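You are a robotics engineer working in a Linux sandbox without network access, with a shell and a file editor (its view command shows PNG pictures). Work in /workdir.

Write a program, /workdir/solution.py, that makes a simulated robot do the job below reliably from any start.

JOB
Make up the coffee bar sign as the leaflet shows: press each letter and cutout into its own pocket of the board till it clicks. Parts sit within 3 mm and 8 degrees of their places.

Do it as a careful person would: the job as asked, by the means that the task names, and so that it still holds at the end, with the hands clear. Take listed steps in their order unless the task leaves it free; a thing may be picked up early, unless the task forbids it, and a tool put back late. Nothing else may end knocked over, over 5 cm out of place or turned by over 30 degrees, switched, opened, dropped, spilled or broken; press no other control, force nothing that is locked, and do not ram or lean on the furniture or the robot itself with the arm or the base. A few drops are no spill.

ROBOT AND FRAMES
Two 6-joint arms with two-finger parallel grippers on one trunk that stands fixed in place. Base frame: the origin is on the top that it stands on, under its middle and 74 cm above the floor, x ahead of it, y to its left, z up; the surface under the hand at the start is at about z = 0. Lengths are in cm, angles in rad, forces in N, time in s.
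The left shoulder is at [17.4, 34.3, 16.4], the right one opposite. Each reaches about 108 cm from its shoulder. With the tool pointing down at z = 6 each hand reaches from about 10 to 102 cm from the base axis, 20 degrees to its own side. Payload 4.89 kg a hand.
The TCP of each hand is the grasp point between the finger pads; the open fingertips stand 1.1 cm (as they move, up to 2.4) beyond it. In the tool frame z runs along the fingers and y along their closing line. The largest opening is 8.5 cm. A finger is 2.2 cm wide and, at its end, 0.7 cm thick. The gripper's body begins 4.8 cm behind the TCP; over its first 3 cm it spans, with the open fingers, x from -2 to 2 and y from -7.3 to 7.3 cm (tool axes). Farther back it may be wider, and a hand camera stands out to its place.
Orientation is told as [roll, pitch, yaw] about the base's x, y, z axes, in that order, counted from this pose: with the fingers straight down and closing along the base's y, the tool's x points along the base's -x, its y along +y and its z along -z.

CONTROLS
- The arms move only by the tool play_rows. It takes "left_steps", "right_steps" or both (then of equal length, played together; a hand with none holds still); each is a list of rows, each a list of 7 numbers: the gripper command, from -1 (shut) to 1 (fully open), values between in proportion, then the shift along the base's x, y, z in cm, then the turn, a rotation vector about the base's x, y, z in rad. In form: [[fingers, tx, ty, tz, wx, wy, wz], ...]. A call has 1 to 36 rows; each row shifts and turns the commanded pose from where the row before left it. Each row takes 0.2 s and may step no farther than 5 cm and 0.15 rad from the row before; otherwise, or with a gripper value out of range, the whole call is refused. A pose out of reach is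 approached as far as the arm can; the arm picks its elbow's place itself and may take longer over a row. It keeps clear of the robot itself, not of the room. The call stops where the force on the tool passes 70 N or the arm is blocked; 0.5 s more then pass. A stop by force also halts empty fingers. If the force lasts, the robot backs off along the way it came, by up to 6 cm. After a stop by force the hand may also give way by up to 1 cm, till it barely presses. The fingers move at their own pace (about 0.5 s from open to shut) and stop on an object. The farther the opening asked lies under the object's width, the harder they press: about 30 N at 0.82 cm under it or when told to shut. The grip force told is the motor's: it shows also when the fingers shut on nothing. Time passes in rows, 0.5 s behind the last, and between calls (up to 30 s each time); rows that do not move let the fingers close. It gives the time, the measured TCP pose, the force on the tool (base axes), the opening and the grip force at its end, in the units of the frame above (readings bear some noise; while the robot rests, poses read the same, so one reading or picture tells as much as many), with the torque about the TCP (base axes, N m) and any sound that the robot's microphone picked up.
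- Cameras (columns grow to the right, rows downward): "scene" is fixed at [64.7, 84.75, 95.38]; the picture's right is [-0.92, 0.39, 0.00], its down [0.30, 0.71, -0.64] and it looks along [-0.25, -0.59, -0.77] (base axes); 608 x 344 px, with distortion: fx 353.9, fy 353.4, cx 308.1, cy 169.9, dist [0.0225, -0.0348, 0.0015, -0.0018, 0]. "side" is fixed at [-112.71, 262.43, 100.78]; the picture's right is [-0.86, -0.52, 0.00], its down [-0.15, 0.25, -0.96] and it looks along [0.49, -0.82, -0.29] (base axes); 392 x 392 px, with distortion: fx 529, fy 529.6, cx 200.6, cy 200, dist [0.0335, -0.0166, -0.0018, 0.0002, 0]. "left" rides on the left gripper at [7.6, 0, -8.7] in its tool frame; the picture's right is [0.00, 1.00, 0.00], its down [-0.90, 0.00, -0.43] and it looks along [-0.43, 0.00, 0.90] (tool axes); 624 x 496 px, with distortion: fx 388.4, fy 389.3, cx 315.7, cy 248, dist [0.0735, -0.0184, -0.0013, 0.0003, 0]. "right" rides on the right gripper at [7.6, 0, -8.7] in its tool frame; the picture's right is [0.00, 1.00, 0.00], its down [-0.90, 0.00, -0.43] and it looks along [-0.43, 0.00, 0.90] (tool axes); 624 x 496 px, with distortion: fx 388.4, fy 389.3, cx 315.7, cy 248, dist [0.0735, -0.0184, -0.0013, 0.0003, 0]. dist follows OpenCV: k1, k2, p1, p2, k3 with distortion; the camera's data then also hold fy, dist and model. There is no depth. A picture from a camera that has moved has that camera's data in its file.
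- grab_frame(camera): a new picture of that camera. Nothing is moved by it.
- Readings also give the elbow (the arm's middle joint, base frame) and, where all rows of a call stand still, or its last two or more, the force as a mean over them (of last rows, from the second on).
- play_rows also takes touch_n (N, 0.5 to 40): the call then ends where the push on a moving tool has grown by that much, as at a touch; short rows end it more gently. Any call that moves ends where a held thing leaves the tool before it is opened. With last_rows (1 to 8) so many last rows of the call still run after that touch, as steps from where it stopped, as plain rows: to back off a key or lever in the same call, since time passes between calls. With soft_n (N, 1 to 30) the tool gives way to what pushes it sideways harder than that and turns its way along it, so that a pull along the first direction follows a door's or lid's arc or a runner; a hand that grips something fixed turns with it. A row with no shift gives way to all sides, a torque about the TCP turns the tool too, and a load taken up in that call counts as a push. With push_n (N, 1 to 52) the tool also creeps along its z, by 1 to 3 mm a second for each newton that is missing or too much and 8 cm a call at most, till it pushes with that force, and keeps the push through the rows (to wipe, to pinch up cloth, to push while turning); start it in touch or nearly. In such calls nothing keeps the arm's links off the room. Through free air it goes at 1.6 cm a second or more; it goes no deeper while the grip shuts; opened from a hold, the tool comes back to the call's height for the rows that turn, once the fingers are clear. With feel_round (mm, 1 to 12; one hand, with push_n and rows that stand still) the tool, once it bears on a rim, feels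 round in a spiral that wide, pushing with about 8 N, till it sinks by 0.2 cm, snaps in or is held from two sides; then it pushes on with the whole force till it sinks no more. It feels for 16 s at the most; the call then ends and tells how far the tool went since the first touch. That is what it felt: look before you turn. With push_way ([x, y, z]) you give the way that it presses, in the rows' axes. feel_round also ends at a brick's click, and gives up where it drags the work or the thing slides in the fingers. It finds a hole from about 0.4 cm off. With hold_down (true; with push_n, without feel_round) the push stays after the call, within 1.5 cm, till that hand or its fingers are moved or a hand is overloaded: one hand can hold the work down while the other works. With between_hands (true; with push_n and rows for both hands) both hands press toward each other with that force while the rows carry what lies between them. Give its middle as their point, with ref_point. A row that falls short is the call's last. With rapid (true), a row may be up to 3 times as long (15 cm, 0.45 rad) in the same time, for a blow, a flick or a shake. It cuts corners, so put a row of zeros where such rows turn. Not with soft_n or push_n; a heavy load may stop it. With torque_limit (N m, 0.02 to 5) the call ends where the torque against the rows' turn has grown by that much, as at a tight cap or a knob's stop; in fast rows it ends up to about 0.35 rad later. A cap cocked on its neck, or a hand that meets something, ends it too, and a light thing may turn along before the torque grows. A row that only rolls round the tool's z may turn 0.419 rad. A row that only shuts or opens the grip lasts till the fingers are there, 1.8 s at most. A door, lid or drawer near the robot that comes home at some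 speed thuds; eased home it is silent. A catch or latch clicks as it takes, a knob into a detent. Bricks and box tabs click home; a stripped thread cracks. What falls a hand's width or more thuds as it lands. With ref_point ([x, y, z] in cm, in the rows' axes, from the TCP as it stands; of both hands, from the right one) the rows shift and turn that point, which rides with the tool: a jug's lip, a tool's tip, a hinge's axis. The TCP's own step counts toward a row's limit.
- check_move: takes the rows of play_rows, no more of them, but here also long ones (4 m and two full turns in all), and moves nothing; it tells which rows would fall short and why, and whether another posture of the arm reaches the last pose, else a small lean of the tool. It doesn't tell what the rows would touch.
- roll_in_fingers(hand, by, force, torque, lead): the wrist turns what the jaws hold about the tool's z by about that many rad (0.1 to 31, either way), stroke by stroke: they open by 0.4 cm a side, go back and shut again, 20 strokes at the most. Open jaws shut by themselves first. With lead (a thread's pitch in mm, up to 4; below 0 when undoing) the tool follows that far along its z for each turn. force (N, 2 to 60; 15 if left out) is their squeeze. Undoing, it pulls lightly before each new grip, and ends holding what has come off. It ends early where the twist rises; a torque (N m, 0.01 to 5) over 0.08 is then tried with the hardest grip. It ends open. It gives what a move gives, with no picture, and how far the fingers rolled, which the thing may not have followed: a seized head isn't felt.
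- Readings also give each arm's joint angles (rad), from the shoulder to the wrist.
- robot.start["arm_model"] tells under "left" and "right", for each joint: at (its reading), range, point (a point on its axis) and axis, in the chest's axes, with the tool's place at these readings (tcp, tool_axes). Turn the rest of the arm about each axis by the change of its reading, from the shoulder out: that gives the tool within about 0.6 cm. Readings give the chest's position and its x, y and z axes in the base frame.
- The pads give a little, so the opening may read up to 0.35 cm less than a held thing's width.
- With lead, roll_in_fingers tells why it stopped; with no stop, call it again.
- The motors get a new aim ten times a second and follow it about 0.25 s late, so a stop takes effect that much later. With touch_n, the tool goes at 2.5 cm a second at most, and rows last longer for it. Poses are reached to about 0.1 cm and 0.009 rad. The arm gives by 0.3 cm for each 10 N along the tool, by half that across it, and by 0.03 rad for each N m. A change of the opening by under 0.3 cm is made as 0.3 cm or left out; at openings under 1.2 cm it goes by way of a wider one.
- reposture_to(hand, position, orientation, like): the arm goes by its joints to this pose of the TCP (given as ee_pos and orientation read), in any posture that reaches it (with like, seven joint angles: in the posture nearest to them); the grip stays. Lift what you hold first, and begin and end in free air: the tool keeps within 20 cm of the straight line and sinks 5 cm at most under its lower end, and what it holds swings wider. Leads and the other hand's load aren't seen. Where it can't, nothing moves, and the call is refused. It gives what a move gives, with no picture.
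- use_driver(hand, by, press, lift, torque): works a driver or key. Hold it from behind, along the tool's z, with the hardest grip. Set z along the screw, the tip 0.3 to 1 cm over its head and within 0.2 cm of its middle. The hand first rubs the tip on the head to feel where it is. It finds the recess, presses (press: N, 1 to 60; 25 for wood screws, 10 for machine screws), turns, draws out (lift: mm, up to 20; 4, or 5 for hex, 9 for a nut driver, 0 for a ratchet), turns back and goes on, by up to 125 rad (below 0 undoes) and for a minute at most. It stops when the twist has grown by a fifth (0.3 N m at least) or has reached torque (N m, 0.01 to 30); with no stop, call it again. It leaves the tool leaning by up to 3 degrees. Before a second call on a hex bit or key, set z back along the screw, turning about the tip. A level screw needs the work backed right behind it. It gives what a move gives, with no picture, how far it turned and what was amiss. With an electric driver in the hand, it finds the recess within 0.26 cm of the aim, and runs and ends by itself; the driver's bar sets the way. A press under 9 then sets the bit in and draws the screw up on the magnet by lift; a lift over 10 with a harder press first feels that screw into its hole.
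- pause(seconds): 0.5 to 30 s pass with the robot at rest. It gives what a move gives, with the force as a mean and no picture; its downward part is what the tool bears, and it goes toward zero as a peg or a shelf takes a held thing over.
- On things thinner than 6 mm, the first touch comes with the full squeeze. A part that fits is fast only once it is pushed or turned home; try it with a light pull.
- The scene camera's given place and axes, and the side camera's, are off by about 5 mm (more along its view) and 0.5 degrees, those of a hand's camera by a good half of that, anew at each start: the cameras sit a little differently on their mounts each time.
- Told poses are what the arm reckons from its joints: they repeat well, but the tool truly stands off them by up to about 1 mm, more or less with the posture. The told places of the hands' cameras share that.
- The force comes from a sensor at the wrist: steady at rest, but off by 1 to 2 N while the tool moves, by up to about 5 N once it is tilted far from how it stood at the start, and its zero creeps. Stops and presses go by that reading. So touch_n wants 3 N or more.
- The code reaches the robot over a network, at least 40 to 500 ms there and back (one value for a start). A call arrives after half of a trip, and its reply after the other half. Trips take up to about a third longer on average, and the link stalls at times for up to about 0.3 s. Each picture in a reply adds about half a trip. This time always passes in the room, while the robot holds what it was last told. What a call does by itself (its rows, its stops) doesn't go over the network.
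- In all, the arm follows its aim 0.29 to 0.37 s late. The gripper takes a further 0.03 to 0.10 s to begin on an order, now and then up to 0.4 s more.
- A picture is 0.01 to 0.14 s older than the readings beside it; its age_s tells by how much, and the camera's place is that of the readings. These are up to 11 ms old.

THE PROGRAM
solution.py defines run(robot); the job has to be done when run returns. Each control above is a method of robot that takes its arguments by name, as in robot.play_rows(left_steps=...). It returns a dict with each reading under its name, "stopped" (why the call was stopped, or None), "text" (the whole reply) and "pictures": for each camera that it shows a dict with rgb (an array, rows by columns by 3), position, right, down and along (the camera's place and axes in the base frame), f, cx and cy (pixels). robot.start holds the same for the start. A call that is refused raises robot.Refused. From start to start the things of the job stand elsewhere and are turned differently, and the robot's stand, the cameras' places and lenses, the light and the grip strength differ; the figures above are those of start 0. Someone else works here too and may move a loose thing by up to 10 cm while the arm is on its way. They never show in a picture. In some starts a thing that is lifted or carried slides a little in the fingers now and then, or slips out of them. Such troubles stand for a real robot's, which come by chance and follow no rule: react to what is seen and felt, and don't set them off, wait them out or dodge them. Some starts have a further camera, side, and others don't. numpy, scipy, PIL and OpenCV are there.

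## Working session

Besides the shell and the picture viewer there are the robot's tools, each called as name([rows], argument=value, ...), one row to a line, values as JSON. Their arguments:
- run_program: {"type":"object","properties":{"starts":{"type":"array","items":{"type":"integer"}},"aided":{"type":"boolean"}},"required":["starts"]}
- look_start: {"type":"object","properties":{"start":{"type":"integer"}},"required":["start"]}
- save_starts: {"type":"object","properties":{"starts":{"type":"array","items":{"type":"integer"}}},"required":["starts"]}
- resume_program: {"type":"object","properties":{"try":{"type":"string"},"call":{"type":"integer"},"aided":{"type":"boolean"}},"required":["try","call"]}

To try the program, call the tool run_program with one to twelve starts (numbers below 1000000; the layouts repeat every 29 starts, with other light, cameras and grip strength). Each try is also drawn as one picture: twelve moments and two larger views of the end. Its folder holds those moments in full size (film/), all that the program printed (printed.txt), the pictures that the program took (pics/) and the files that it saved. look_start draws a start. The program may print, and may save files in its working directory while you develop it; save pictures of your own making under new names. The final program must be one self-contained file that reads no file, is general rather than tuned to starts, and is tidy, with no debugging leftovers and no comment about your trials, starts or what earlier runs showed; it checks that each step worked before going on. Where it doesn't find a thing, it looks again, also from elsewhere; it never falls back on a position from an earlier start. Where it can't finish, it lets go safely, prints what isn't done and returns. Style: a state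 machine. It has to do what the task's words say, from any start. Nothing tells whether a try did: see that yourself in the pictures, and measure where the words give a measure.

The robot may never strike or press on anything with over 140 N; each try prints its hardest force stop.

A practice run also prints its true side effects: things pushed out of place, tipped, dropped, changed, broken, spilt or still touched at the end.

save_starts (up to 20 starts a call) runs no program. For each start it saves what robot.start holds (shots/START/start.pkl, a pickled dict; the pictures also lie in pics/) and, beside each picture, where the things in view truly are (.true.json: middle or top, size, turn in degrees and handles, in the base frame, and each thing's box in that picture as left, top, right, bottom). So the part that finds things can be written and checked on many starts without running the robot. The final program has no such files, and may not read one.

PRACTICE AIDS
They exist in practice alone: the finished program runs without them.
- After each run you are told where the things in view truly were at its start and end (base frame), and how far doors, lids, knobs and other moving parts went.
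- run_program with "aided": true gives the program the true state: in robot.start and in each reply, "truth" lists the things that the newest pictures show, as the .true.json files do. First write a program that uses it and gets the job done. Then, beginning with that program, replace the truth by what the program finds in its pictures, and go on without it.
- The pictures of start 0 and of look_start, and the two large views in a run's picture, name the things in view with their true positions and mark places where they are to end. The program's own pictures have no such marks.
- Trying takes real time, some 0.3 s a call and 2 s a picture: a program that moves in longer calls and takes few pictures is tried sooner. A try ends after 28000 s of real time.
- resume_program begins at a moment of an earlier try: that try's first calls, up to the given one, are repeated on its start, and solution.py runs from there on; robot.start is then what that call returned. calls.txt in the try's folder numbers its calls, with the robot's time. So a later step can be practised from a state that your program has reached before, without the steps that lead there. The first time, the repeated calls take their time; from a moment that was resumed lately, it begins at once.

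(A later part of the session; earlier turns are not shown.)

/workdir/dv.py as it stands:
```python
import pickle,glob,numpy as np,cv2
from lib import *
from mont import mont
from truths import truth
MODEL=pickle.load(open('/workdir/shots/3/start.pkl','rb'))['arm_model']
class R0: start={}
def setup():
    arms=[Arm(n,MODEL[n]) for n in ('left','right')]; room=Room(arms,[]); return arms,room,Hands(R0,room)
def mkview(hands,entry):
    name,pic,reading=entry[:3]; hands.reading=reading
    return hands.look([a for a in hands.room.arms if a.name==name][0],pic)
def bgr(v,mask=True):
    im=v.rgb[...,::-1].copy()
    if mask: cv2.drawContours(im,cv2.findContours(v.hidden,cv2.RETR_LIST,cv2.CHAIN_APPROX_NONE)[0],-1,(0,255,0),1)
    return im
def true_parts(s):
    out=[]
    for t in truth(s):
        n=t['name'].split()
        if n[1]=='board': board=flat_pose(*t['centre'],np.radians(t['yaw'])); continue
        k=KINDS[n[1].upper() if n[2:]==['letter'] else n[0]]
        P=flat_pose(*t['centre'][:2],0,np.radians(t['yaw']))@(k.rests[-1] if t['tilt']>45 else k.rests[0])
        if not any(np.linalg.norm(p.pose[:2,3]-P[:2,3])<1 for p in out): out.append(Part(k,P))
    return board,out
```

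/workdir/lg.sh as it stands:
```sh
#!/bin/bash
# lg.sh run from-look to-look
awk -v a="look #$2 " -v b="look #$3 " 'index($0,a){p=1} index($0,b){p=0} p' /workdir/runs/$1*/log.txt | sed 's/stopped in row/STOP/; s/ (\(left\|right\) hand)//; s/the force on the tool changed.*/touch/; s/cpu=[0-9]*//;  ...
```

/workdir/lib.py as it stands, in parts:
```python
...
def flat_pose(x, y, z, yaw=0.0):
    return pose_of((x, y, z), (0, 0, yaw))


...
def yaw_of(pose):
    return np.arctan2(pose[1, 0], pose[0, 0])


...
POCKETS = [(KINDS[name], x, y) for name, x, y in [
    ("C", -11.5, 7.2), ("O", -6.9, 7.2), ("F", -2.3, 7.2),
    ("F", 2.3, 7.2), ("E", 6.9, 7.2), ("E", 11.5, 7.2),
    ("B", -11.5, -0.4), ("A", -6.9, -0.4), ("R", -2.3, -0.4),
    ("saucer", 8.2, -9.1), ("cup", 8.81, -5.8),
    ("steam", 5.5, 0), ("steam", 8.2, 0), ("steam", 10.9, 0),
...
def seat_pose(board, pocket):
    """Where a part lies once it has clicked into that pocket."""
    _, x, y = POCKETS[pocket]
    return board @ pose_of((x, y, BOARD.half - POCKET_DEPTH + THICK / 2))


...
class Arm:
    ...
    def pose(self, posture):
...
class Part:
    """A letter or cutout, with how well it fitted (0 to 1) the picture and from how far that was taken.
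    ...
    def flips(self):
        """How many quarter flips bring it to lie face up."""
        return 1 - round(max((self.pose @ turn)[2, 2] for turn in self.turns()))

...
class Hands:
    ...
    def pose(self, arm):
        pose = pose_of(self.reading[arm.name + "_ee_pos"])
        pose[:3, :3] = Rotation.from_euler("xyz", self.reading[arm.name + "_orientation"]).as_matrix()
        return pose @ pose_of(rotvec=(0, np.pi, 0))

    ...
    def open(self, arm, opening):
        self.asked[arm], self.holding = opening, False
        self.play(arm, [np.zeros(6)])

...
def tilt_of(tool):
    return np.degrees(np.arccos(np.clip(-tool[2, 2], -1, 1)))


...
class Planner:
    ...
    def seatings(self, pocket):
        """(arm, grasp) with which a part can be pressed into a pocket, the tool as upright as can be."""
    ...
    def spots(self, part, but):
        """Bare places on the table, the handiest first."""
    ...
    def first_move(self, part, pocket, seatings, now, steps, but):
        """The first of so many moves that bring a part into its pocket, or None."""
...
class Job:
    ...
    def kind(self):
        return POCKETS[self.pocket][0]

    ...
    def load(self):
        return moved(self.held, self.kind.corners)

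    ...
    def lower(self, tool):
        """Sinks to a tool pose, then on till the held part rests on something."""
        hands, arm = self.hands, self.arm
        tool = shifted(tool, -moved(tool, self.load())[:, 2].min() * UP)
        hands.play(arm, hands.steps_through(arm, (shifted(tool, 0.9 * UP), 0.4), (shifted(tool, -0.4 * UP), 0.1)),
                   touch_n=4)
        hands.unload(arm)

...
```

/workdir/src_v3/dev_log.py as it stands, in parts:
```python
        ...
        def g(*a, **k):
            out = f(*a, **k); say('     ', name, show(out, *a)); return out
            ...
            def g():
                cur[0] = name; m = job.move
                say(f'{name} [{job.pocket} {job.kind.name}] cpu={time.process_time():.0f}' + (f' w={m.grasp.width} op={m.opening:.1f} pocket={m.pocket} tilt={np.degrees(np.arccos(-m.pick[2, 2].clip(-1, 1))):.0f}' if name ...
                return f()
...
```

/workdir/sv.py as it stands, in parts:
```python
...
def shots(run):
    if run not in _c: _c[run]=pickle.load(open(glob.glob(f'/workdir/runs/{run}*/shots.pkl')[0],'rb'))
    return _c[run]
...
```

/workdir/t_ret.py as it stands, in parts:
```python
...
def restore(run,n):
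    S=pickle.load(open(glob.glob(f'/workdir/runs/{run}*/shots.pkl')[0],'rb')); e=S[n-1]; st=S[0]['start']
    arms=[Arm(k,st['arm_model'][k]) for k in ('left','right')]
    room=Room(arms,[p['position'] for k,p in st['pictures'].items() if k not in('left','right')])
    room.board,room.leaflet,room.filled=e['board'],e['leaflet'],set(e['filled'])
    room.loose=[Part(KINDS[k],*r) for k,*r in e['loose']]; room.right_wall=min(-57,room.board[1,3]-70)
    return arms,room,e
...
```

```bash
cd /workdir && cat src/dev_log.py; grep -n -i "saucer" src/p1_shapes.py
```

```text
STRESS = 0
RESUME = None


def run(robot):
    import pickle, time, traceback
    if RESUME:
        import glob
        S = pickle.load(open(glob.glob(f'/workdir/runs/{RESUME[0]}*/shots.pkl')[0], 'rb')); e = S[RESUME[1] - 1]
        class Shim:
            start = {**robot.start, **S[0].get('start', {'arm_model': pickle.load(open('/workdir/shots/3/start.pkl', 'rb'))['arm_model'], 'pictures': {}})}
            def __getattr__(self, n, real=robot): return getattr(real, n)
        robot = Shim()
    job = Job(robot); hands = job.hands; room = job.room
    if RESUME:
        room.board, room.leaflet, room.filled, room.fallen = e['board'], e['leaflet'], set(e['filled']), {KINDS[k] for k in e['fallen']}
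        room.loose = [Part(KINDS[k], *r) for k, *r in e['loose']]; room.right_wall = min(-57, room.board[1, 3] - 70)
        for a in room.arms:
            for x in S[:RESUME[1]]:
                if x['arm'] == a.name:
                    hands.mounts[a], hands.whites[a] = x['mount'], x['white']
                    if not np.allclose(x['mount'], np.eye(4)): job.calibrated.add(a)
            hands.asked[a] = hands.opening(a)
            if a.name == e['arm']: job.arm = a
        job.survey = job.choose
    log = open('log.txt', 'w')
    def say(*a): print(*a, file=log, flush=True)
    r2 = lambda v, n=2: np.round(np.asarray(v, float), n).tolist()
    G = globals(); count = [0]; shots = []
    play0 = hands.play
    def play(arm, steps, **o):
        try: return play0(arm, steps, **o)
        finally:
            r = hands.reading; p = hands.pose(arm)
            extra = '' if job.target is None or job.held is None or cur[0] not in ('insert', 'press') else f' off {r2(step_between(job.target, p), 3)}'
            say(f"   play {arm.name[0]} n={len(steps)} {o or ''} t={r['time_s']} at {r2(p[:3, 3])} F={r2(r[arm.name + '_force'], 1)} op={r[arm.name + '_opening']}{extra} {(r['stopped'] or '')[:75]} {r.get('heard') or ''}")
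            if 'feel_round' in o or (r['stopped'] and 'touch_n' not in o): say('      ', {k: v for k, v in r.items() if not k.startswith(('left_', 'right_', 'chest', 'text', 'pictures', 'time', 'truth')) and 'joints allow' not in k})
            for k in ('truth',):
                if k in r: last_truth[0] = r[k]
    hands.play = play; last_truth = [None]
    look0 = hands.look; grabbed = [None]
    class Spy:
        def __getattr__(self, n): return getattr(robot, n)
        def grab_frame(self, **k): grabbed[0] = robot.grab_frame(**k); return grabbed[0]
    hands.robot = Spy()
    def look(arm, subject=None):
        v = look0(arm, subject); count[0] += 1; rep = grabbed[0]; pic = rep['pictures'][arm.name]
        shots.append(dict(n=count[0], arm=arm.name, pic={**pic, 'rgb': cv2.imencode('.png', pic['rgb'])[1]}, state=cur[0], subject=subject, kind=job.kind.name, pocket=job.pocket, held=job.held, board=room.board, leaflet=room.leaflet,
                          filled=set(room.filled), fallen={k.name for k in room.fallen}, mount=hands.mounts[arm], white=hands.whites[arm], truth=rep.get('truth'),
                          part=None if job.move is None else job.move.part.pose, loose=[(p.kind.name, p.pose, p.quality, p.distance, p.face_known) for p in room.loose],
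                          reading={k: x for k, x in hands.reading.items() if k not in ('pictures', 'truth', 'text')}))
        if count[0] == 1: shots[0]['start'] = dict(arm_model=robot.start['arm_model'], pictures={k: dict(position=p['position'], f=p['f']) for k, p in robot.start['pictures'].items()})
        say(f'   look #{count[0]} {arm.name}')
        return v
    hands.look = look
    def spy(name, show):
        f = G[name]
        def g(*a, **k):
            out = f(*a, **k); say('     ', name, show(out, *a)); return out
        G[name] = g
    spy('note_parts', lambda out, *a: ' '.join(f'{p.kind.name}:{p.quality:.2f}@{r2(p.pose[:2, 3], 1)}' + ('' if p.pose[2, 2] > .99 else f'z{r2(p.pose[2], 1)}') for p in out))
    spy('find_leaflet', lambda out, *a: f'{r2(out[0][:2, 3], 1)} {yaw_of(out[0]):.2f} {out[1]:.2f}')
    spy('fit_board', lambda out, v, r, p, *a: f'{r2(step_between(p, out[0]), 3)} {out[1]:.2f} {out[2]:.0f}')
    spy('fit_mount', lambda out, *a: f'{r2(step_between(np.eye(4), out[0]), 3)} board {r2(out[1][:2, 3])}')
    spy('fit_held', lambda out, v, k, tool, held, pushed: None if out is None else r2(step_between(held, inverse(tool) @ out), 3))
    spy('stray_place', lambda out, *a: None if out is None else r2(out))
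    spy('is_seated', lambda out, v, b, i, *a: f'{i} {out}')
    def true_of(kind):
        ts = [t for t in (shots[-1]['truth'] or []) if t['name'].lower().split()[0] == kind.name.lower() or t['name'].lower().split()[1:2] == [kind.name.lower()]] if shots and isinstance(shots[-1]['truth'], list) else []
        return [(t['centre'], t['yaw'], t['tilt']) for t in ts]
    spy('find_stray', lambda out, vs, votes, kind, place: f'q={out.quality:.2f} {r2(out.pose[:3, 3])} tilt {np.degrees(np.arccos(out.pose[2, 2].clip(-1, 1))):.0f} yaw {np.degrees(yaw_of(out.pose)):.0f} table={out.on_table()} seat={out.sits_at(job.seat)} true {true_of(kind)}')
    fp = G['fit_part']
    def fit_part_spy(views, kind, pose, spread, reaches, *a):
        out = fp(views, kind, pose, spread, reaches, *a)
        if reaches is NEAR or spread is IN_FINGERS: say(f'      near fit {r2(step_between(pose, out[0]), 3)} {out[1]:.2f} {out[2]:.0f}')
        return out
    G['fit_part'] = fit_part_spy
    if STRESS:
        rng = np.random.default_rng(int(abs(robot.start['left_ee_pos'][0]) * 100 + robot.start['pictures']['left']['f'] * 10)); dropped = set(); carry0 = job.carry
        def carry():
            if job.move.pocket is None or job.pocket in dropped or rng.random() > STRESS: return carry0()
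            dropped.add(job.pocket); nxt = carry0(); arm = job.arm
            off = np.r_[rng.normal(size=2) * rng.choice([0.3, 3, 6]), 0]; v = np.r_[rng.normal(size=2) * rng.choice([0.0, 0.5, 1.5]), 0, 0, 0, 0].clip(-3, 3)
            goal = shifted(hands.pose(arm), off); end = shifted(goal, 3 * v[:3])
            if room.clearance(arm, arm.posture(np.array([goal, end])), 7, True).min() > -0.5: hands.straight(arm, goal)
            else: v = v * 0
            hands.holding = False; hands.asked[arm] = job.move.grasp.width + 0.6
            say('STRESS drop', r2(off), r2(v[:2])); hands.play(arm, [v] * 3)
            raise Slipped
        job.carry = carry
    cr = hands.can_reach
    def can_reach(arm, tool, rise):
        ok = cr(arm, tool, rise)
        if not ok: say('   BARRED', arm.name, r2(tool[:3, 3]), r2(arm.posture(tool)))
        return ok
    hands.can_reach = can_reach
    sb = job.setback
    def setback(reason):
        say('!!! SETBACK', job.kind.name, reason); print(f"t={hands.reading['time_s']:.0f} #{count[0]} {job.kind.name}: {reason}"); sb(reason)
    job.setback = setback
    cur = ['']
    for name in 'survey calibrate find_board_again locate search choose approach look_below take lift_stray carry set_down align insert press withdraw release press_home lost_hold put_aside let_go inspect finish'.split():
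        def wrap(f, name=name):
            def g():
                cur[0] = name; m = job.move
                say(f'{name} [{job.pocket} {job.kind.name}] cpu={time.process_time():.0f}' + (f' w={m.grasp.width} op={m.opening:.1f} pocket={m.pocket} tilt={np.degrees(np.arccos(-m.pick[2, 2].clip(-1, 1))):.0f}' if name == 'take' else ''))
                return f()
            return g
        setattr(job, name, wrap(getattr(job, name)))
    try: job.run()
    except Exception: print(traceback.format_exc()[-1500:])
    finally:
        pickle.dump(shots, open('shots.pkl', 'wb')); log.close()
        print('robot time', hands.reading['time_s'], 'pictures', count[0], 'cpu', round(time.process_time()))
187:    Kind("saucer", "red", [[(-2.8, .6), (-2.55, -.05), (-1.8, -.6), (1.8, -.6), (2.55, -.05), (2.8, .6)]],
201:    ("saucer", 8.2, -9.1), ("cup", 8.81, -5.8),
```

```bash
cd /workdir && sed -n 2267p runs/033_start214/log.txt | cut -c1-500; ./lg.sh 033_start214 186 215 150 | grep -v "   play\|fit_board\|near fit" | head -90
```

```text
       {'stopped': 'stopped in row 6 (left hand): the force on the tool passed its limit at 70 N (the readings are from after the stop); the commanded pose is now the measured one', 'heard': 'snap', 'stops so far': '1, the hardest at 70 N', 'stopped in row 6 (left hand)': 'the force on the tool passed its limit at 70 N (the readings are from after the stop); the commanded pose is now the measured one'}
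   look #186 left
   look #187 left
carry [9 saucer] 
set_down [9 saucer] 
approach [9 saucer] 
look_below [9 saucer] 
   look #188 left
      note_parts cup:0.67@[42.8,43.3] saucer:0.65@[32.9,37.7]
approach [9 saucer] 
take [9 saucer]  w=5.6 op=7.4 pocket=9 tilt=15
   look #189 left
   look #190 left
carry [9 saucer] 
STRESS drop [2.89,-1.91,0.0] [0.29,-1.16]
lost_hold [9 saucer] 
!!! SETBACK saucer the part slipped from the fingers
choose [9 saucer] 
approach [9 saucer] 
locate [9 saucer] 
   look #191 left
      note_parts 
      stray_place [17.13,21.88,2.6]
   look #192 left
   look #193 left
   look #194 left
   look #195 left
      stray_place [17.03,21.58,2.6]
      find_stray q=0.63 [16.76,21.4,2.45] tilt 91 yaw -179 table=False seat=False true [([16.9,21.4,2.4],0.0,90)]
approach [9 saucer] 
take [9 saucer]  w=1.9 op=3.3 pocket=None tilt=15
lift_stray [9 saucer] 
carry [9 saucer] 
set_down [9 saucer] 
approach [9 saucer] 
look_below [9 saucer] 
   look #196 left
      note_parts steam:0.77@[26.1,0.8] saucer:0.92@[24.1,-10.2]z[-0.0,-1.0,-0.0,0.6]
approach [9 saucer] 
take [9 saucer]  w=1.9 op=3.3 pocket=None tilt=0
   look #197 left
   look #198 left
carry [9 saucer] 
set_down [9 saucer] 
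approach [9 saucer] 
look_below [9 saucer] 
   look #199 left
      note_parts steam:0.70@[26.1,0.8] saucer:0.90@[24.0,-16.1]z[-0.0,-1.0,-0.0,0.6]
approach [9 saucer] 
take [9 saucer]  w=1.9 op=3.3 pocket=None tilt=0
   look #200 left
   look #201 left
carry [9 saucer] 
set_down [9 saucer] 
approach [9 saucer] 
look_below [9 saucer] 
   look #202 left
      note_parts saucer:0.90@[30.0,-10.2]z[-0.0,-1.0,-0.0,0.6]
approach [9 saucer] 
take [9 saucer]  w=1.9 op=3.3 pocket=None tilt=0
   look #203 left
   look #204 left
carry [9 saucer] 
set_down [9 saucer] 
approach [9 saucer] 
look_below [9 saucer] 
   look #205 left
      note_parts saucer:0.88@[36.0,-7.3]z[-0.0,-1.0,-0.0,0.6]
approach [9 saucer] 
take [9 saucer]  w=1.9 op=3.3 pocket=None tilt=0
   look #206 left
   look #207 left
carry [9 saucer] 
set_down [9 saucer] 
!!! SETBACK saucer no grasp was found that suits the pocket
choose [9 saucer] 
approach [9 saucer] 
look_below [9 saucer] 
   look #208 left
      note_parts saucer:0.90@[41.9,-7.2]z[-0.0,-1.0,-0.0,0.6]
approach [9 saucer] 
take [9 saucer]  w=1.9 op=3.3 pocket=None tilt=0
   look #209 left
   look #210 left
carry [9 saucer] 
set_down [9 saucer] 
approach [9 saucer] 
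look_below [9 saucer] 
   look #211 left
      note_parts saucer:0.88@[47.9,-1.3]z[-0.0,-1.0,-0.0,0.6]
approach [9 saucer] 
```

```bash
cd /workdir && sed -n 1,238p src/p1_shapes.py | cut -c1-160
```

```text
# ---------------------------------------------------------------- the kit

THICK = 1.9                     # of every letter and cutout
BOARD_SIZE = (31.0, 23.0, 1.8)
POCKET_DEPTH = 0.5
POCKET_PLAY = 0.08


def bounding_planes(corners):
    """Planes (normal, offset) round a convex body; the largest gives a lower bound of a distance."""
    cube = np.array([d for d in itertools.product((-1, 0, 1), repeat=3) if any(d)], float)
    normals = np.vstack([ConvexHull(corners).equations[:, :3], unit(cube)])
    normals = unit(np.unique(normals.round(4), axis=0))
    return np.c_[normals, -(corners @ normals.T).max(0)]


def lifted(ring, z):
    return np.c_[ring, np.full(len(ring), z)]


def outward(ring):
    """The outward normal of each side of a counter-clockwise ring."""
    along = unit(np.roll(ring, -1, 0) - ring)
    return np.c_[along[:, 1], -along[:, 0]]


def grown(ring, by):
    after = outward(ring)
    before = np.roll(after, 1, 0)
    return ring + by * (before + after) / (1 + (before * after).sum(1))[:, None]


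def along_ring(ring, spacing, trim=0.1):
    """Points spread over a ring's sides, each with its side's number."""
    points, sides = [], []
    for i, (a, b) in enumerate(zip(ring, np.roll(ring, -1, 0))):
        length = np.linalg.norm(b - a)
        count = max(1, round((length - 2 * trim) / spacing))
        share = (trim + (np.arange(count) + 0.5) / count * (length - 2 * trim)) / length
        points.append(a + share[:, None] * (b - a))
        sides += [i] * count
    return np.vstack(points), np.array(sides)


class Prism:
    """A flat body: an outline with holes, `thick` high, its origin in the middle."""

    CELL = 0.04

    def __init__(self, rings, thick):
        self.rings = [np.array(ring, float) for ring in rings]
        self.half = thick / 2
        self.corners = np.vstack([lifted(self.rings[0], z) for z in (self.half, -self.half)])
        self.radius = np.linalg.norm(self.corners, axis=1).max()
        self.planes = bounding_planes(self.corners)
        size = int(2 * self.radius / self.CELL) + 2
        self.face = np.zeros((size, size), np.uint8)
        cv2.fillPoly(self.face, [np.int32((ring + self.radius) / self.CELL) for ring in self.rings], 1)

    def contains(self, points):
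        cell = np.clip((points[..., :2] + self.radius) / self.CELL, 0, len(self.face) - 1).astype(int)
        return (self.face[cell[..., 1], cell[..., 0]] > 0) & (np.abs(points[..., 2]) < self.half)


class Grip:
    """Where the pads can take a part: their closing line, and the points that each of them would touch."""

    def __init__(self, surface, axis, centre, width, cost):
        self.axis, self.centre, self.width, self.cost = axis, np.array(centre, float), width, cost
        self.contacts = [surface[np.abs((surface - centre) @ axis - half) < 0.06] for half in (width / 2, -width / 2)]


class Kind(Prism):
    """A sort of part. Its grips are given as (closing direction in degrees, x, y, width), the best first.
    `mirrors` are the directions about which it can be turned over and still look the same; it clicks
    only face up, though."""

    def __init__(self, name, colour, rings, grips, mirrors=(), half_turn=False):
        super().__init__(rings, THICK)
        self.name, self.colour = name, colour
        self.turns = [np.eye(4)] + [flat_pose(0, 0, 0, np.pi)] * half_turn
        self.mirrors = [pose_of(rotvec=np.pi * direction(degrees)) for degrees in mirrors]
        self.symmetries = self.turns + self.mirrors
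        outline = np.vstack([self.rings[0], along_ring(self.rings[0], 0.3)[0]])
        surface = np.vstack([lifted(outline, z) for z in np.linspace(-self.half, self.half, 11)])
        self.grips = [Grip(surface, direction(degrees), (x, y, 0), width, 8 * rank)
                      for rank, (degrees, x, y, width) in enumerate(grips)] + [Grip(surface, UP, (0, 0, 0), THICK, 0)]
        self.rests = self._resting_poses()
        slim = np.ptp(self.rings[0][:, 1]) < THICK
        self.usual_rests = [self.rests[0], self.rests[-1]] if slim else self.rests[:1]
        self.all_rests = self.alike(self.rests)
        self.edges = self._edge_samples()

    def _resting_poses(self):
        """The ways in which it can lie on z = 0 that look different, face up first."""
        rows, cols = np.nonzero(self.face)
        weight = np.array([cols.mean(), rows.mean()]) * self.CELL - self.radius
        hull = self.rings[0][ConvexHull(self.rings[0]).vertices]
        downs = [-UP, UP]
        for a, b, normal in zip(hull, np.roll(hull, -1, 0), outward(hull)):
            along = unit(b - a)
            if min((weight - a) @ along, (b - weight) @ along) > 0.1 * (a - weight) @ normal:
                downs.append(np.r_[normal, 0])
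        rests = []
        for down in downs:
            if any(-rest[2, :3] @ turn[:3, :3] @ down > 0.999 for rest in rests for turn in self.symmetries):
                continue
            axis = np.cross(UP, down) if down[2] == 0 else direction(0)
            rests.append(pose_of((0, 0, (self.corners @ down).max()), axis * np.arccos(-down[2])))
        return rests

    def _edge_samples(self):
        """Rows of (point, direction, normal of one face, normal of the other) along the sharp edges."""
        rows = []
        for ring in self.rings:
            normal = lifted(outward(ring), 0)
            points, sides = along_ring(ring, 0.22)
            for up in (UP, -UP):
                rows += [(p, np.cross(up, normal[i]), up, normal[i])
                         for p, i in zip(lifted(points, up[2] * self.half), sides)]
            for corner, before, after in zip(ring, np.roll(normal, 1, 0), normal):
                if np.cross(before, after)[2] > 0:
                    rows += [(np.r_[corner, z], UP, before, after) for z in np.linspace(-0.75, 0.75, 7)]
        return np.array(rows, float)

    def alike(self, rests):
        """These resting poses and those that look the same but have another side down."""
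        return list({tuple((rest @ turn)[2, :3].round(2)): rest @ turn
                     for rest in rests for turn in self.symmetries}.values())

    def nearest(self, pose, to):
        """Of the poses that look like this one, that which is turned least from another."""
        return max((pose @ turn for turn in self.symmetries), key=lambda p: (p[:3, :3] * to[:3, :3]).sum())

    def gap(self, a, b):
        return gap(self.nearest(a, b), b)

    def rests_near(self, pose):
        return sorted(self.all_rests, key=lambda rest: -rest[2, :3] @ pose[2, :3])

    def settled(self, pose):
        """The nearest pose in which it lies on the table."""
        rest = self.rests_near(pose)[0]
        turn = pose[:3, :3] @ rest[:3, :3].T
        return flat_pose(*pose[:2, 3], 0, np.arctan2(turn[1, 0] - turn[0, 1], turn[0, 0] + turn[1, 1])) @ rest


def ellipse(a, b, degrees, corners=16):
    t = np.arange(corners) * 2 * np.pi / corners
    return moved(flat_pose(0, 0, 0, np.radians(degrees)), np.c_[a * np.cos(t), b * np.sin(t), 0 * t])[:, :2]


KINDS = {kind.name: kind for kind in [
    Kind("C", "cream", [[(-1.8, -1.5), (-.9, -2.4), (1.8, -2.4), (1.8, -1.42), (-.5, -1.42), (-.82, -1.1),
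                         (-.82, 1.1), (-.5, 1.42), (1.8, 1.42), (1.8, 2.4), (-.9, 2.4), (-1.8, 1.5)]],
         [(90, 0.1, 0, 4.8), (0, 0, 1.3, 3.6)], mirrors=[0]),
    Kind("O", "cream", [[(-1.8, -1.5), (-.9, -2.4), (.9, -2.4), (1.8, -1.5), (1.8, 1.5), (.9, 2.4), (-.9, 2.4),
                         (-1.8, 1.5)],
                        [(-.82, -1.1), (-.82, 1.1), (-.5, 1.42), (.5, 1.42), (.82, 1.1), (.82, -1.1), (.5, -1.42),
                         (-.5, -1.42)]],
         [(90, 0, 0, 4.8), (0, 0, 0, 3.6)], mirrors=[0, 90], half_turn=True),
    Kind("F", "cream", [[(-1.8, -2.4), (-.82, -2.4), (-.82, -.48), (1.2, -.48), (1.2, .48), (-.82, .48),
                         (-.82, 1.42), (1.8, 1.42), (1.8, 2.4), (-1.8, 2.4)]],
         [(90, -0.9, 0, 4.8), (0, 0, 1.4, 3.6), (0, -1.31, -1.75, 0.98)]),
    Kind("E", "cream", [[(-1.8, -2.4), (1.8, -2.4), (1.8, -1.42), (-.82, -1.42), (-.82, -.48), (1.2, -.48),
                         (1.2, .48), (-.82, .48), (-.82, 1.42), (1.8, 1.42), (1.8, 2.4), (-1.8, 2.4)]],
         [(90, -0.2, 0, 4.8), (0, 0, 1.4, 3.6)], mirrors=[0]),
    Kind("B", "yellow", [[(-1.8, -2.4), (1, -2.4), (1.8, -1.6), (1.8, -.55), (1.3, .05), (1.7, .6), (1.7, 1.7),
                          (1, 2.4), (-1.8, 2.4)],
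                         [(-.82, -1.44), (-.82, -.48), (.75, -.48), (.75, -1.44)],
                         [(-.82, .48), (-.82, 1.44), (.75, 1.44), (.75, .48)]],
         [(90, -0.2, 0, 4.8), (0, 0, -0.7, 3.6)]),
    Kind("A", "yellow", [[(-1.8, -2.4), (-.82, -2.4), (-.82, -1), (.82, -1), (.82, -2.4), (1.8, -2.4), (1.8, 1.4),
                          (.8, 2.4), (-.8, 2.4), (-1.8, 1.4)],
                         [(-.82, 0), (-.82, 1.05), (-.42, 1.44), (.42, 1.44), (.82, 1.05), (.82, 0)]],
         [(90, 0, 0, 4.8), (0, 0, 0, 3.6)], mirrors=[90]),
    Kind("R", "yellow", [[(-1.8, -2.4), (-.82, -2.4), (-.82, -.5), (-.08, -.5), (.72, -2.4), (1.76, -2.4),
                          (.98, -.42), (1.8, .3), (1.8, 1.6), (1, 2.4), (-1.8, 2.4)],
                         [(-.82, .48), (-.82, 1.44), (.85, 1.44), (.85, .48)]],
         [(90, -0.7, 0, 4.8), (0, 0, 0.6, 3.6)]),
    Kind("cup", "red", [[(-2.9, 1.9), (-2.75, -.4), (-2.25, -1.4), (-1.5, -1.9), (.3, -1.9), (.95, -1.45),
                         (1.25, -.8), (2.3, -.7), (2.9, -.1), (2.9, .85), (2.4, 1.4), (1.66, 1.4), (1.68, 1.9)],
                        [(1.55, -.15), (1.55, .8), (2.1, .8), (2.35, .55), (2.35, .15), (2.1, -.15)]],
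         [(90, -0.5, 0, 3.8), (3.7, 0.05, 0.6, 5.72)]),
    Kind("saucer", "red", [[(-2.8, .6), (-2.55, -.05), (-1.8, -.6), (1.8, -.6), (2.55, -.05), (2.8, .6)]],
         [(90, 0, 0, 1.2), (0, 0, 0.3, 5.6)], mirrors=[90]),
    Kind("steam", "blue", [[(-.78, -.72), (-.17, -1.8), (.55, -1.38), (.18, -.7), (.78, .72), (.17, 1.8),
                            (-.55, 1.38), (-.18, .7)]],
         [(84.6, 0, 0, 3.62), (-6.2, 0, 0, 1.4)], half_turn=True),
    Kind("bean", "brown", [ellipse(1.8, 1.25, 30)],
         [(120, 0, 0, 2.5), (30, 0, 0, 3.6)], mirrors=[30, 120], half_turn=True),
]}

# The pockets (kind, x, y on the board) in the order of the leaflet's steps.
POCKETS = [(KINDS[name], x, y) for name, x, y in [
    ("C", -11.5, 7.2), ("O", -6.9, 7.2), ("F", -2.3, 7.2),
    ("F", 2.3, 7.2), ("E", 6.9, 7.2), ("E", 11.5, 7.2),
    ("B", -11.5, -0.4), ("A", -6.9, -0.4), ("R", -2.3, -0.4),
    ("saucer", 8.2, -9.1), ("cup", 8.81, -5.8),
    ("steam", 5.5, 0), ("steam", 8.2, 0), ("steam", 10.9, 0),
    ("bean", -10, -7.3), ("bean", -4, -7.3)]]
POCKET_RIMS = [grown(kind.rings[0], POCKET_PLAY) + (x, y) for kind, x, y in POCKETS]
BOARD = Prism([np.array([(-1, -1), (1, -1), (1, 1), (-1, 1)]) * BOARD_SIZE[:2] / 2], BOARD_SIZE[2])


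def seat_pose(board, pocket):
    """Where a part lies once it has clicked into that pocket."""
    _, x, y = POCKETS[pocket]
    return board @ pose_of((x, y, BOARD.half - POCKET_DEPTH + THICK / 2))


class Solid:
    """A convex obstacle."""

    def __init__(self, corners):
        self.corners = np.array(corners, float)
        self.radius = np.linalg.norm(self.corners, axis=1).max()
        self.planes = bounding_planes(self.corners)


# The leaflet leans on a prop. Its origin is the middle of the foot edge; x points away from the reader.
LEAFLET_WIDTH, LEAFLET_LENGTH, LEAFLET_LEAN = 42.6, 30.4, np.radians(30)
LEAFLET = Solid([(x, y, z) for y in (-LEAFLET_WIDTH / 2, LEAFLET_WIDTH / 2) for x, z in
                 [(0, 0), (LEAFLET_LENGTH * np.sin(LEAFLET_LEAN), LEAFLET_LENGTH * np.cos(LEAFLET_LEAN)), (19.5, 0)]])
# Its nine pictures as (brightness, corners in cm from the middle of the foot edge); the paper is 1.
LEAFLET_PICTURES = [(0.3 if shift < 0 else 0.6, np.array([(-4.05, 19.8), (3, 18.55), (4.1, 23.2), (-2.9, 24.7)]) + (shift, 0))
                    for shift in (-13.35, 0, 13.35)] + [
    (0.6, [(-17.8, 11.1), (-10.2, 9.8), (-9.1, 14.8), (-16.7, 16)]), (0.6, [(-6.6, 11.1), (2.6, 9.6), (4.3, 16.2), (-6.6, 16.2)]),
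    (0.6, [(6.9, 9.5), (16.1, 9.5), (17.6, 15.7), (6.9, 16.2)]), (0.6, [(-16.9, 2.3), (-6.7, 0.8), (-6.7, 7.4), (-15.7, 7.3)]),
    (0.3, [(-5.3, 2.7), (4, 1.1), (5.5, 7.1), (-3.9, 8.7)]), (0.3, [(8.9, 1.1), (18.1, 1.1), (18.1, 7.9), (8.9, 7.9)])]

# The robot's mast between the arms: foot, plate and pole.
MAST = [Solid(np.vstack([lifted(ellipse(r, r, 0), z) for r, z in ((5.3, 0), (5.3, 4.4), (4.5, 8.6))])),
        Solid(list(itertools.product((-11, 7.5), (-2.8, 2.8), (8.5, 10.7)))),
        Solid([(x - 0.19 * h, y, 10 + h) for x in (-3.5, 2) for y in (-2, 2) for h in (0, 90)])]
CAMERA_BODY = Solid(list(itertools.product((-4, 4), repeat=3)))
```

```bash
cd /workdir && cat t_ret.py | head -40; cat > t_sau.py <<'EOF'
import sys, time
from t_ret import *
arms, room, shot = restore('033_start214', int(sys.argv[1]))
pl = Planner(room); now = {a: a.parked for a in arms}
parts = [p for p in room.loose if p.kind.name == 'saucer']
print([(p.pose.round(2), p.flips(), p.face_known) for p in parts]); print('board', room.board[:2,3], yaw_of(room.board))
se = pl.seatings(9); print([(a.name, g.width, round(g.cost,1), round(tilt_of(seat_pose(room.board,9)@g.tool))) for a,g in se])
p = parts[0]
for steps in range(1,5):
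    t=time.time(); m = pl.first_move(p, 9, se, now, steps, p); print(steps, m and (m.arm.name, m.grasp.width, m.goal[:3,3].round(1), m.goal[2].round(2)), round(time.time()-t,1))
k = p.kind
print([r[2].round(2) for r in k.rests], [r[2].round(2) for r in k.usual_rests])
EOF
python t_sau.py 199
```

```text
from dv import *
import pickle,glob,sys,time
def restore(run,n):
    S=pickle.load(open(glob.glob(f'/workdir/runs/{run}*/shots.pkl')[0],'rb')); e=S[n-1]; st=S[0]['start']
    arms=[Arm(k,st['arm_model'][k]) for k in ('left','right')]
    room=Room(arms,[p['position'] for k,p in st['pictures'].items() if k not in('left','right')])
    room.board,room.leaflet,room.filled=e['board'],e['leaflet'],set(e['filled'])
    room.loose=[Part(KINDS[k],*r) for k,*r in e['loose']]; room.right_wall=min(-57,room.board[1,3]-70)
    return arms,room,e
if __name__=='__main__':
    arms,room,e=restore('022_start189',67)
    pl=Planner(room); part=[p for p in room.loose if p.kind.name=='saucer'][0]
    part.pose=seat_pose(room.board,9)@part.kind.mirrors[0]; part.face_known=True
    now={a:a.parked for a in arms}
    print([(a.name,g.width,round(tilt_of(seat_pose(room.board,9)@g.tool))) for a,g in pl.seatings(9)])
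    options = grasps(part.kind, part.pose, TILTS[:4], rises=np.arange(0, 2.1, 0.2))
    print(len(options))
    for arm in arms:
      for beyond in (1.4,NARROW,.5):
        u=pl.usable(arm,part.pose,options,beyond,part,least=-0.3)
        print(arm.name,beyond,[(g.width,round(tilt_of(part.pose@g.tool)),round(g.cost),round(s,2)) for g,s in u.items()])
[(array([[ -0.86,   0.  ,  -0.5 ,  23.99],
       [  0.5 ,   0.  ,  -0.86, -16.12],
       [ -0.  ,  -1.  ,  -0.  ,   0.6 ],
       [  0.  ,   0.  ,   0.  ,   1.  ]]), 1, False)]
board [22.059254   16.77669099] 3.139939595923181
[('left', 5.6, np.float64(13.6), 15), ('left', 5.6, np.float64(13.6), 15)]
1 None 0.0
2 None 0.0
3 None 0.7
4 None 4.0
[array([0.  , 0.  , 1.  , 0.95]), array([-0. , -1. ,  0. ,  0.6]), array([-0. ,  1. ,  0. ,  0.6])] [array([0.  , 0.  , 1.  , 0.95]), array([-0. ,  1. ,  0. ,  0.6])]
```

```bash
cd /workdir && cat > t_rest.py <<'EOF'
import sys, time
from t_ret import *
arms, room, shot = restore(sys.argv[1], int(sys.argv[2]))
pl = Planner(room); now = {a: a.parked for a in arms}
room.filled = set(); room.loose = []
done = set()
for i, (k, _, _) in enumerate(POCKETS):
    if k.name in done: continue
    done.add(k.name); se = pl.seatings(i)
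    spot = pl.spots(Part(k, flat_pose(30, 0, 1)), None)[0]
    out = []
    for rest in k.rests:
        p = Part(k, flat_pose(*spot, 0.4) @ rest); room.loose = [p]
        for steps in range(1, 6):
            m = pl.first_move(p, i, se, now, steps, p)
            if m: break
        d = -rest[2, :3]
        out.append(('up' if d[2] < -.9 else 'down' if d[2] > .9 else f'{np.degrees(np.arctan2(d[1], d[0])):.0f}') + ':' + (str(steps) if m else 'NONE'))
    print(k.name, ' '.join(out), flush=True)
EOF
time python t_rest.py 033_start214 199
```

```text
C up:1 -0:2 90:2 -180:2
O up:1 -180:2 -90:2
F up:1 down:3 90:2 -180:2 -46:NONE -18:2
E up:1 -90:2 -0:2 -180:2
B up:1 down:3 -180:2 -90:2 -45:NONE 3:2 90:2
A up:1 -90:2 -0:2 45:NONE 90:2
R up:1 down:3 -180:2 -90:2 45:NONE 90:2
saucer up:1 90:NONE -90:2
cup up:1 down:3 90:2 -176:3 -153:3 -90:2 -59:2
steam up:1 down:3 -6:2
bean up:1 112:2
real	1m1.320s
user	1m1.308s
sys	0m0.188s
```

```bash
cd /workdir && python - <<'EOF'
import pickle, numpy as np
S=pickle.load(open('runs/033_start214/shots.pkl','rb'))
last=None
for s in S:
    if isinstance(s['truth'],list):
        b=[t for t in s['truth'] if 'board' in t['name'].lower()]
        if b:
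            v=(b[0]['centre'][:2],b[0]['yaw'])
            if v!=last: print(s['n'],s['state'],s['kind'],v); last=v
EOF
tail -5 runs/033_start214/printed.txt
```

```text
1 survey C ([22.0, 16.8], 180.0)
39 look_below F ([22.1, 16.7], 180.0)
337 look_below steam ([22.2, 16.7], 180.0)
345 look_below steam ([22.2, 16.6], 180.0)
382 locate bean ([22.3, 17.5], -178.0)
387 locate bean ([22.5, 18.2], -177.0)
392 locate bean ([22.0, 17.8], -177.0)
397 look_below bean ([21.9, 17.8], -177.0)
423 inspect bean ([21.9, 17.7], -177.0)
t=3674 #413 bean: the part slipped from the fingers
Not done: the R of pocket 9; the part was not found.
Not done: the saucer of pocket 10; no grasp was found that suits the pocket.
14 of 16 parts are seated.
robot time 3757.4 pictures 423 cpu 738
```

```bash
cd /workdir && ./lg.sh 033_start214 377 403 175 | grep -v "fit_board\|near fit\|^approach\|^choose\|   look" | head -100; cat runs/033_start214/printed.txt | head -40 | cut -c1-90
```

```text
      note_parts 
      stray_place [33.15,24.68,2.6]
   play l n=4  t=3400.1 at [30.92,23.68,14.73] F=[1.0,0.2,-1.1] op=8.53  
   play l n=19  t=3405.5 at [35.49,23.7,14.77] F=[1.0,-1.9,-1.6] op=8.53  
   play l n=10  t=3409.0 at [33.11,22.22,14.74] F=[2.0,-0.7,-1.0] op=8.53  
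   play l n=25  t=3415.5 at [33.2,27.15,14.7] F=[-0.3,-0.9,-2.1] op=8.53  
      stray_place [32.65,24.58,2.6]
      find_stray q=0.33 [32.45,24.32,2.77] tilt 32 yaw -4 table=False seat=False true [([32.4,24.1,2.6],-179.0,7)]
   play l n=1  t=3420.3 at [33.21,27.15,14.75] F=[-0.5,-0.7,-2.0] op=3.89  
   play l n=17  t=3425.4 at [33.71,20.51,12.2] F=[2.0,-0.6,-1.2] op=3.89  
take [14 bean]  w=2.5 op=3.9 pocket=None tilt=23
   play l n=16 {'touch_n': 6} t=3429.6 at [32.73,23.36,5.14] F=[2.5,-1.2,-1.0] op=3.89  
   play l n=1  t=3431.7 at [32.7,23.37,5.24] F=[2.3,-0.8,0.2] op=1.2 STOP 1: the held thing left the tool; the commanded p 
       {'stopped': 'STOP 1: the held thing left the tool; the commanded pose is now the measured one','stops so far': '1,the hardest at 70 N','stopped in row 1 (left hand)': '
lost_hold [14 bean] 
   play l n=1  t=3433.0 at [32.7,23.37,5.23] F=[2.1,-1.1,-0.8] op=3.13  
   play l n=2  t=3434.3 at [33.11,22.15,8.19] F=[1.9,-0.8,-1.5] op=3.13  
!!! SETBACK bean the part slipped from the fingers
locate [14 bean] 
   play l n=6  t=3436.6 at [31.58,23.55,21.94] F=[0.6,-0.6,-1.6] op=8.53  
      note_parts 
      stray_place [32.72,25.84,2.6]
   play l n=5  t=3439.4 at [30.39,24.87,14.71] F=[1.0,0.3,-1.1] op=8.53  
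   play l n=19  t=3444.9 at [35.08,24.8,14.71] F=[1.1,-1.3,-1.6] op=8.53  
   play l n=10  t=3448.4 at [32.68,23.4,14.73] F=[2.0,-0.6,-1.2] op=8.53  
   play l n=25  t=3455.0 at [32.74,28.35,14.7] F=[-0.2,-0.4,-2.2] op=8.53  
      stray_place [32.22,25.34,2.6]
      find_stray q=0.33 [32.03,25.26,2.81] tilt 57 yaw -1 table=False seat=False true [([32.1,25.1,2.4],-178.0,0)]
   play l n=1  t=3460.7 at [32.74,28.35,14.69] F=[-0.2,-0.2,-2.2] op=3.32  
   play l n=16  t=3465.7 at [32.17,19.2,12.24] F=[3.0,0.0,-0.5] op=3.32  
take [14 bean]  w=1.9 op=3.3 pocket=None tilt=33
   play l n=18 {'touch_n': 6} t=3470.4 at [32.1,23.82,5.18] F=[2.8,-0.4,-0.9] op=3.32  
   play l n=1  t=3471.8 at [32.1,23.82,5.19] F=[2.5,-0.7,-0.8] op=0.67  
lost_hold [14 bean] 
   play l n=1  t=3473.1 at [32.1,23.82,5.19] F=[2.6,-0.7,-0.9] op=2.48  
   play l n=2  t=3474.5 at [32.19,21.9,8.2] F=[2.7,0.1,-1.3] op=2.48  
!!! SETBACK bean the part slipped from the fingers
locate [14 bean] 
   play l n=8  t=3477.1 at [31.17,24.49,21.89] F=[0.5,-0.3,-1.8] op=8.53  
      note_parts 
      stray_place [32.92,27.0,2.6]
   play l n=5  t=3480.0 at [30.65,26.05,14.74] F=[1.3,0.6,-0.8] op=8.53  
   play l n=19  t=3485.4 at [35.2,26.05,14.74] F=[0.6,-1.4,-1.5] op=8.53  
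   play l n=10  t=3489.0 at [32.9,24.46,14.7] F=[1.8,-0.4,-1.2] op=8.53  
   play l n=25  t=3495.5 at [32.93,29.5,14.72] F=[-0.5,-0.6,-1.9] op=8.53  
      stray_place [32.22,26.3,2.6]
      find_stray q=0.33 [32.1,26.15,2.64] tilt 29 yaw -3 table=False seat=False true [([32.1,26.1,2.4],179.0,0)]
   play l n=1  t=3500.3 at [32.93,29.5,14.71] F=[-0.5,-0.9,-1.9] op=5.0  
   play l n=6  t=3503.2 at [34.98,27.69,11.94] F=[-0.1,-1.5,-1.4] op=5.0  
take [14 bean]  w=3.6 op=5.0 pocket=None tilt=19
   play l n=16 {'touch_n': 6} t=3507.3 at [32.72,26.63,5.02] F=[0.3,-1.7,-2.1] op=5.0  
   play l n=1  t=3509.5 at [32.77,26.64,5.12] F=[0.3,-1.4,-0.2] op=2.29 STOP 1: the held thing left the tool; the commanded p 
       {'stopped': 'STOP 1: the held thing left the tool; the commanded pose is now the measured one','stops so far': '1,the hardest at 70 N','stopped in row 1 (left hand)': '
lost_hold [14 bean] 
   play l n=1  t=3510.8 at [32.77,26.64,5.12] F=[0.1,-1.5,-1.7] op=4.2  
   play l n=2  t=3512.2 at [33.68,27.1,8.07] F=[-0.2,-1.4,-2.2] op=4.2  
!!! SETBACK bean the part slipped from the fingers
locate [14 bean] 
   play l n=6  t=3514.3 at [32.16,27.28,21.94] F=[0.2,-0.5,-1.5] op=8.53  
      note_parts 
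      stray_place [31.6,25.22,2.6]
   play l n=4  t=3517.0 at [31.56,27.77,14.76] F=[-0.5,-0.4,-1.7] op=8.53  
   play l n=19  t=3522.3 at [29.78,23.41,14.7] F=[1.2,1.0,-1.0] op=8.53  
   play l n=16  t=3527.0 at [33.97,24.3,14.69] F=[0.5,-1.4,-1.7] op=8.53  
   play l n=7  t=3530.0 at [32.6,22.85,14.79] F=[1.8,-1.0,-1.0] op=8.53  
      stray_place [31.7,25.92,2.6]
      find_stray q=0.34 [31.26,25.69,2.73] tilt 37 yaw 14 table=False seat=False true [([31.5,25.7,2.4],-177.0,0)]
   play l n=1  t=3534.1 at [32.59,22.86,14.78] F=[1.5,-0.9,-1.2] op=5.0  
   play l n=22  t=3540.2 at [31.58,25.95,11.84] F=[0.6,-0.8,-1.3] op=5.0  
take [14 bean]  w=3.6 op=5.0 pocket=None tilt=3
   play l n=16 {'touch_n': 6} t=3544.4 at [31.34,25.82,4.89] F=[0.7,-0.7,-0.9] op=5.0  
   play l n=1  t=3545.8 at [31.36,25.83,4.93] F=[1.7,-0.1,0.1] op=3.59  
lift_stray [14 bean] 
   play l n=16 {'touch_n': 8} t=3549.9 at [31.32,25.78,6.32] F=[0.8,-0.8,-2.5] op=3.59  
carry [14 bean] 
   play l n=1  t=3551.1 at [31.39,25.79,8.19] F=[0.9,-0.6,-2.0] op=3.59  
   play l n=12  t=3554.6 at [36.03,39.06,6.94] F=[-1.0,-0.5,-2.6] op=3.59  
set_down [14 bean] 
   play l n=22 {'touch_n': 4} t=3558.1 at [36.05,38.93,3.41] F=[-1.0,0.0,-2.0] op=3.59 STOP 13: touch
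   play l n=1  t=3559.5 at [36.05,38.93,3.4] F=[-0.9,0.0,-2.6] op=4.51  
   play l n=2  t=3561.0 at [36.02,38.93,6.75] F=[-1.3,0.2,-2.9] op=4.51  
   play l n=1  t=3562.9 at [36.03,38.92,6.74] F=[-1.3,0.3,-3.0] op=4.24  
   play l n=14  t=3567.5 at [36.07,37.59,10.34] F=[0.6,-0.5,-1.9] op=4.24  
look_below [14 bean] 
      note_parts bean:0.83@[36.1,36.1]
   play l n=1  t=3570.2 at [36.06,37.59,10.33] F=[0.5,-0.6,-1.9] op=4.24  
   play l n=3  t=3572.4 at [36.15,36.13,10.33] F=[0.7,-0.2,-1.8] op=4.24  
look_below [14 bean] 
      note_parts bean:0.80@[36.1,36.1]
take [14 bean]  w=2.5 op=4.3 pocket=14 tilt=0
   play l n=16 {'touch_n': 6} t=3577.8 at [36.07,36.12,3.34] F=[0.6,-0.7,-1.3] op=4.24  
   play l n=1  t=3579.8 at [36.07,36.12,3.36] F=[0.6,-0.7,-1.1] op=2.44  
carry [14 bean] 
   play l n=3  t=3581.9 at [36.04,36.11,7.88] F=[1.0,-0.5,-2.1] op=2.44  
   play l n=6  t=3584.1 at [32.26,24.01,7.77] F=[0.9,-0.7,-1.9] op=2.44  
align [14 bean] 
      fit_held [-0.007,0.007,0.015,-0.004,0.004,-0.004]
!!! SETBACK bean the pocket could not be made out
put_aside [14 bean] 
carry [14 bean] 
t=112 #17 C: the part slipped from the fingers
t=218 #29 O: the part slipped from the fingers
t=320 #41 F: the part slipped from the fingers
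t=487 #60 F: the part slipped from the fingers
t=551 #68 E: the part slipped from the fingers
t=708 #86 E: the part slipped from the fingers
t=772 #94 B: the part slipped from the fingers
t=893 #106 A: the part slipped from the fingers
t=998 #118 R: the part slipped from the fingers
t=1115 #140 R: the part was not found
t=1232 #162 R: the part was not found
t=1352 #184 R: the part was not found
t=1407 #190 saucer: the part slipped from the fingers
t=1583 #207 saucer: no grasp was found that suits the pocket
t=1777 #224 saucer: no grasp was found that suits the pocket
t=1949 #240 saucer: no grasp was found that suits the pocket
t=2138 #257 saucer: no grasp was found that suits the pocket
t=2299 #272 saucer: no grasp was found that suits the pocket
t=2486 #288 saucer: no grasp was found that suits the pocket
t=2738 #307 saucer: no grasp was found that suits the pocket
t=2946 #324 saucer: no grasp was found that suits the pocket
t=2971 #327 cup: the part slipped from the fingers
t=3090 #339 steam: the part slipped from the fingers
t=3152 #347 steam: the part slipped from the fingers
t=3282 #362 steam: the part slipped from the fingers
t=3396 #376 bean: the part slipped from the fingers
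t=3434 #381 bean: the part slipped from the fingers
t=3474 #386 bean: the part slipped from the fingers
t=3512 #391 bean: the part slipped from the fingers
t=3584 #401 bean: the pocket could not be made out
t=3674 #413 bean: the part slipped from the fingers
Not done: the R of pocket 9; the part was not found.
Not done: the saucer of pocket 10; no grasp was found that suits the pocket.
14 of 16 parts are seated.
robot time 3757.4 pictures 423 cpu 738
```

```bash
cd /workdir && ./lg.sh 033_start214 118 142 175 | grep -v "fit_board\|near fit\|^approach\|^choose\|   look\|   play" | head -40; python - <<'EOF'
import pickle, numpy as np
S=pickle.load(open('runs/033_start214/shots.pkl','rb'))
for s in S[116:145]:
    if isinstance(s['truth'],list):
        b=[t for t in s['truth'] if t['name'].split()[-1]=='R' or ' R' in t['name']]
        if b: print(s['n'],s['state'],b[0]['name'],b[0]['centre'],b[0]['yaw'],b[0]['tilt'])
EOF
```

```text
carry [8 R] 
STRESS drop [-0.03,-0.01,0.0] [-0.12,0.28]
lost_hold [8 R] 
!!! SETBACK R the part slipped from the fingers
locate [8 R] 
      note_parts steam:0.84@[26.1,0.7] steam:0.81@[8.8,-6.2]
      stray_place [24.12,17.15,2.6]
      stray_place [24.62,17.25,2.6]
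      find_stray q=0.21 [24.24,17.32,3.01] tilt 28 yaw 179 table=False seat=False true [([24.4,17.1,2.4],-179.0,0)]
search [8 R] 
      note_parts steam:0.92@[26.2,0.8] saucer:0.94@[40.0,34.4]z[0.0,1.0,-0.0,0.6] saucer:0.58@[43.6,42.9]z[0.0,1.0,-0.0,0.6]
      note_parts steam:0.60@[21.6,71.0] bean:0.72@[47.1,68.2] saucer:0.94@[39.9,34.1]z[0.0,1.0,-0.0,0.6] cup:0.77@[42.9,43.1]
      note_parts steam:0.82@[8.9,-6.1] steam:0.92@[26.2,0.7] bean:0.76@[12.3,-10.8]
      note_parts 
      note_parts saucer:0.67@[39.7,34.0]z[0.0,1.0,-0.0,0.6] cup:0.88@[42.7,43.2]
      note_parts steam:0.62@[21.7,71.2]
      note_parts steam:0.84@[26.3,0.8]
      note_parts bean:0.83@[47.2,68.3] cup:0.90@[42.9,43.2]
      note_parts 
      note_parts saucer:0.68@[39.8,34.1]z[0.0,1.0,-0.0,0.6] cup:0.86@[42.8,43.2]
      note_parts bean:0.88@[47.2,68.3]
      note_parts steam:0.95@[8.9,-6.4]
      note_parts steam:0.87@[21.7,71.1]
      note_parts saucer:0.70@[39.7,34.2]z[0.0,1.0,-0.0,0.6]
      stray_place [24.76,17.08,2.6]
!!! SETBACK R the part was not found
locate [8 R] 
      note_parts steam:0.79@[26.1,0.7]
      stray_place [24.06,16.78,2.6]
```

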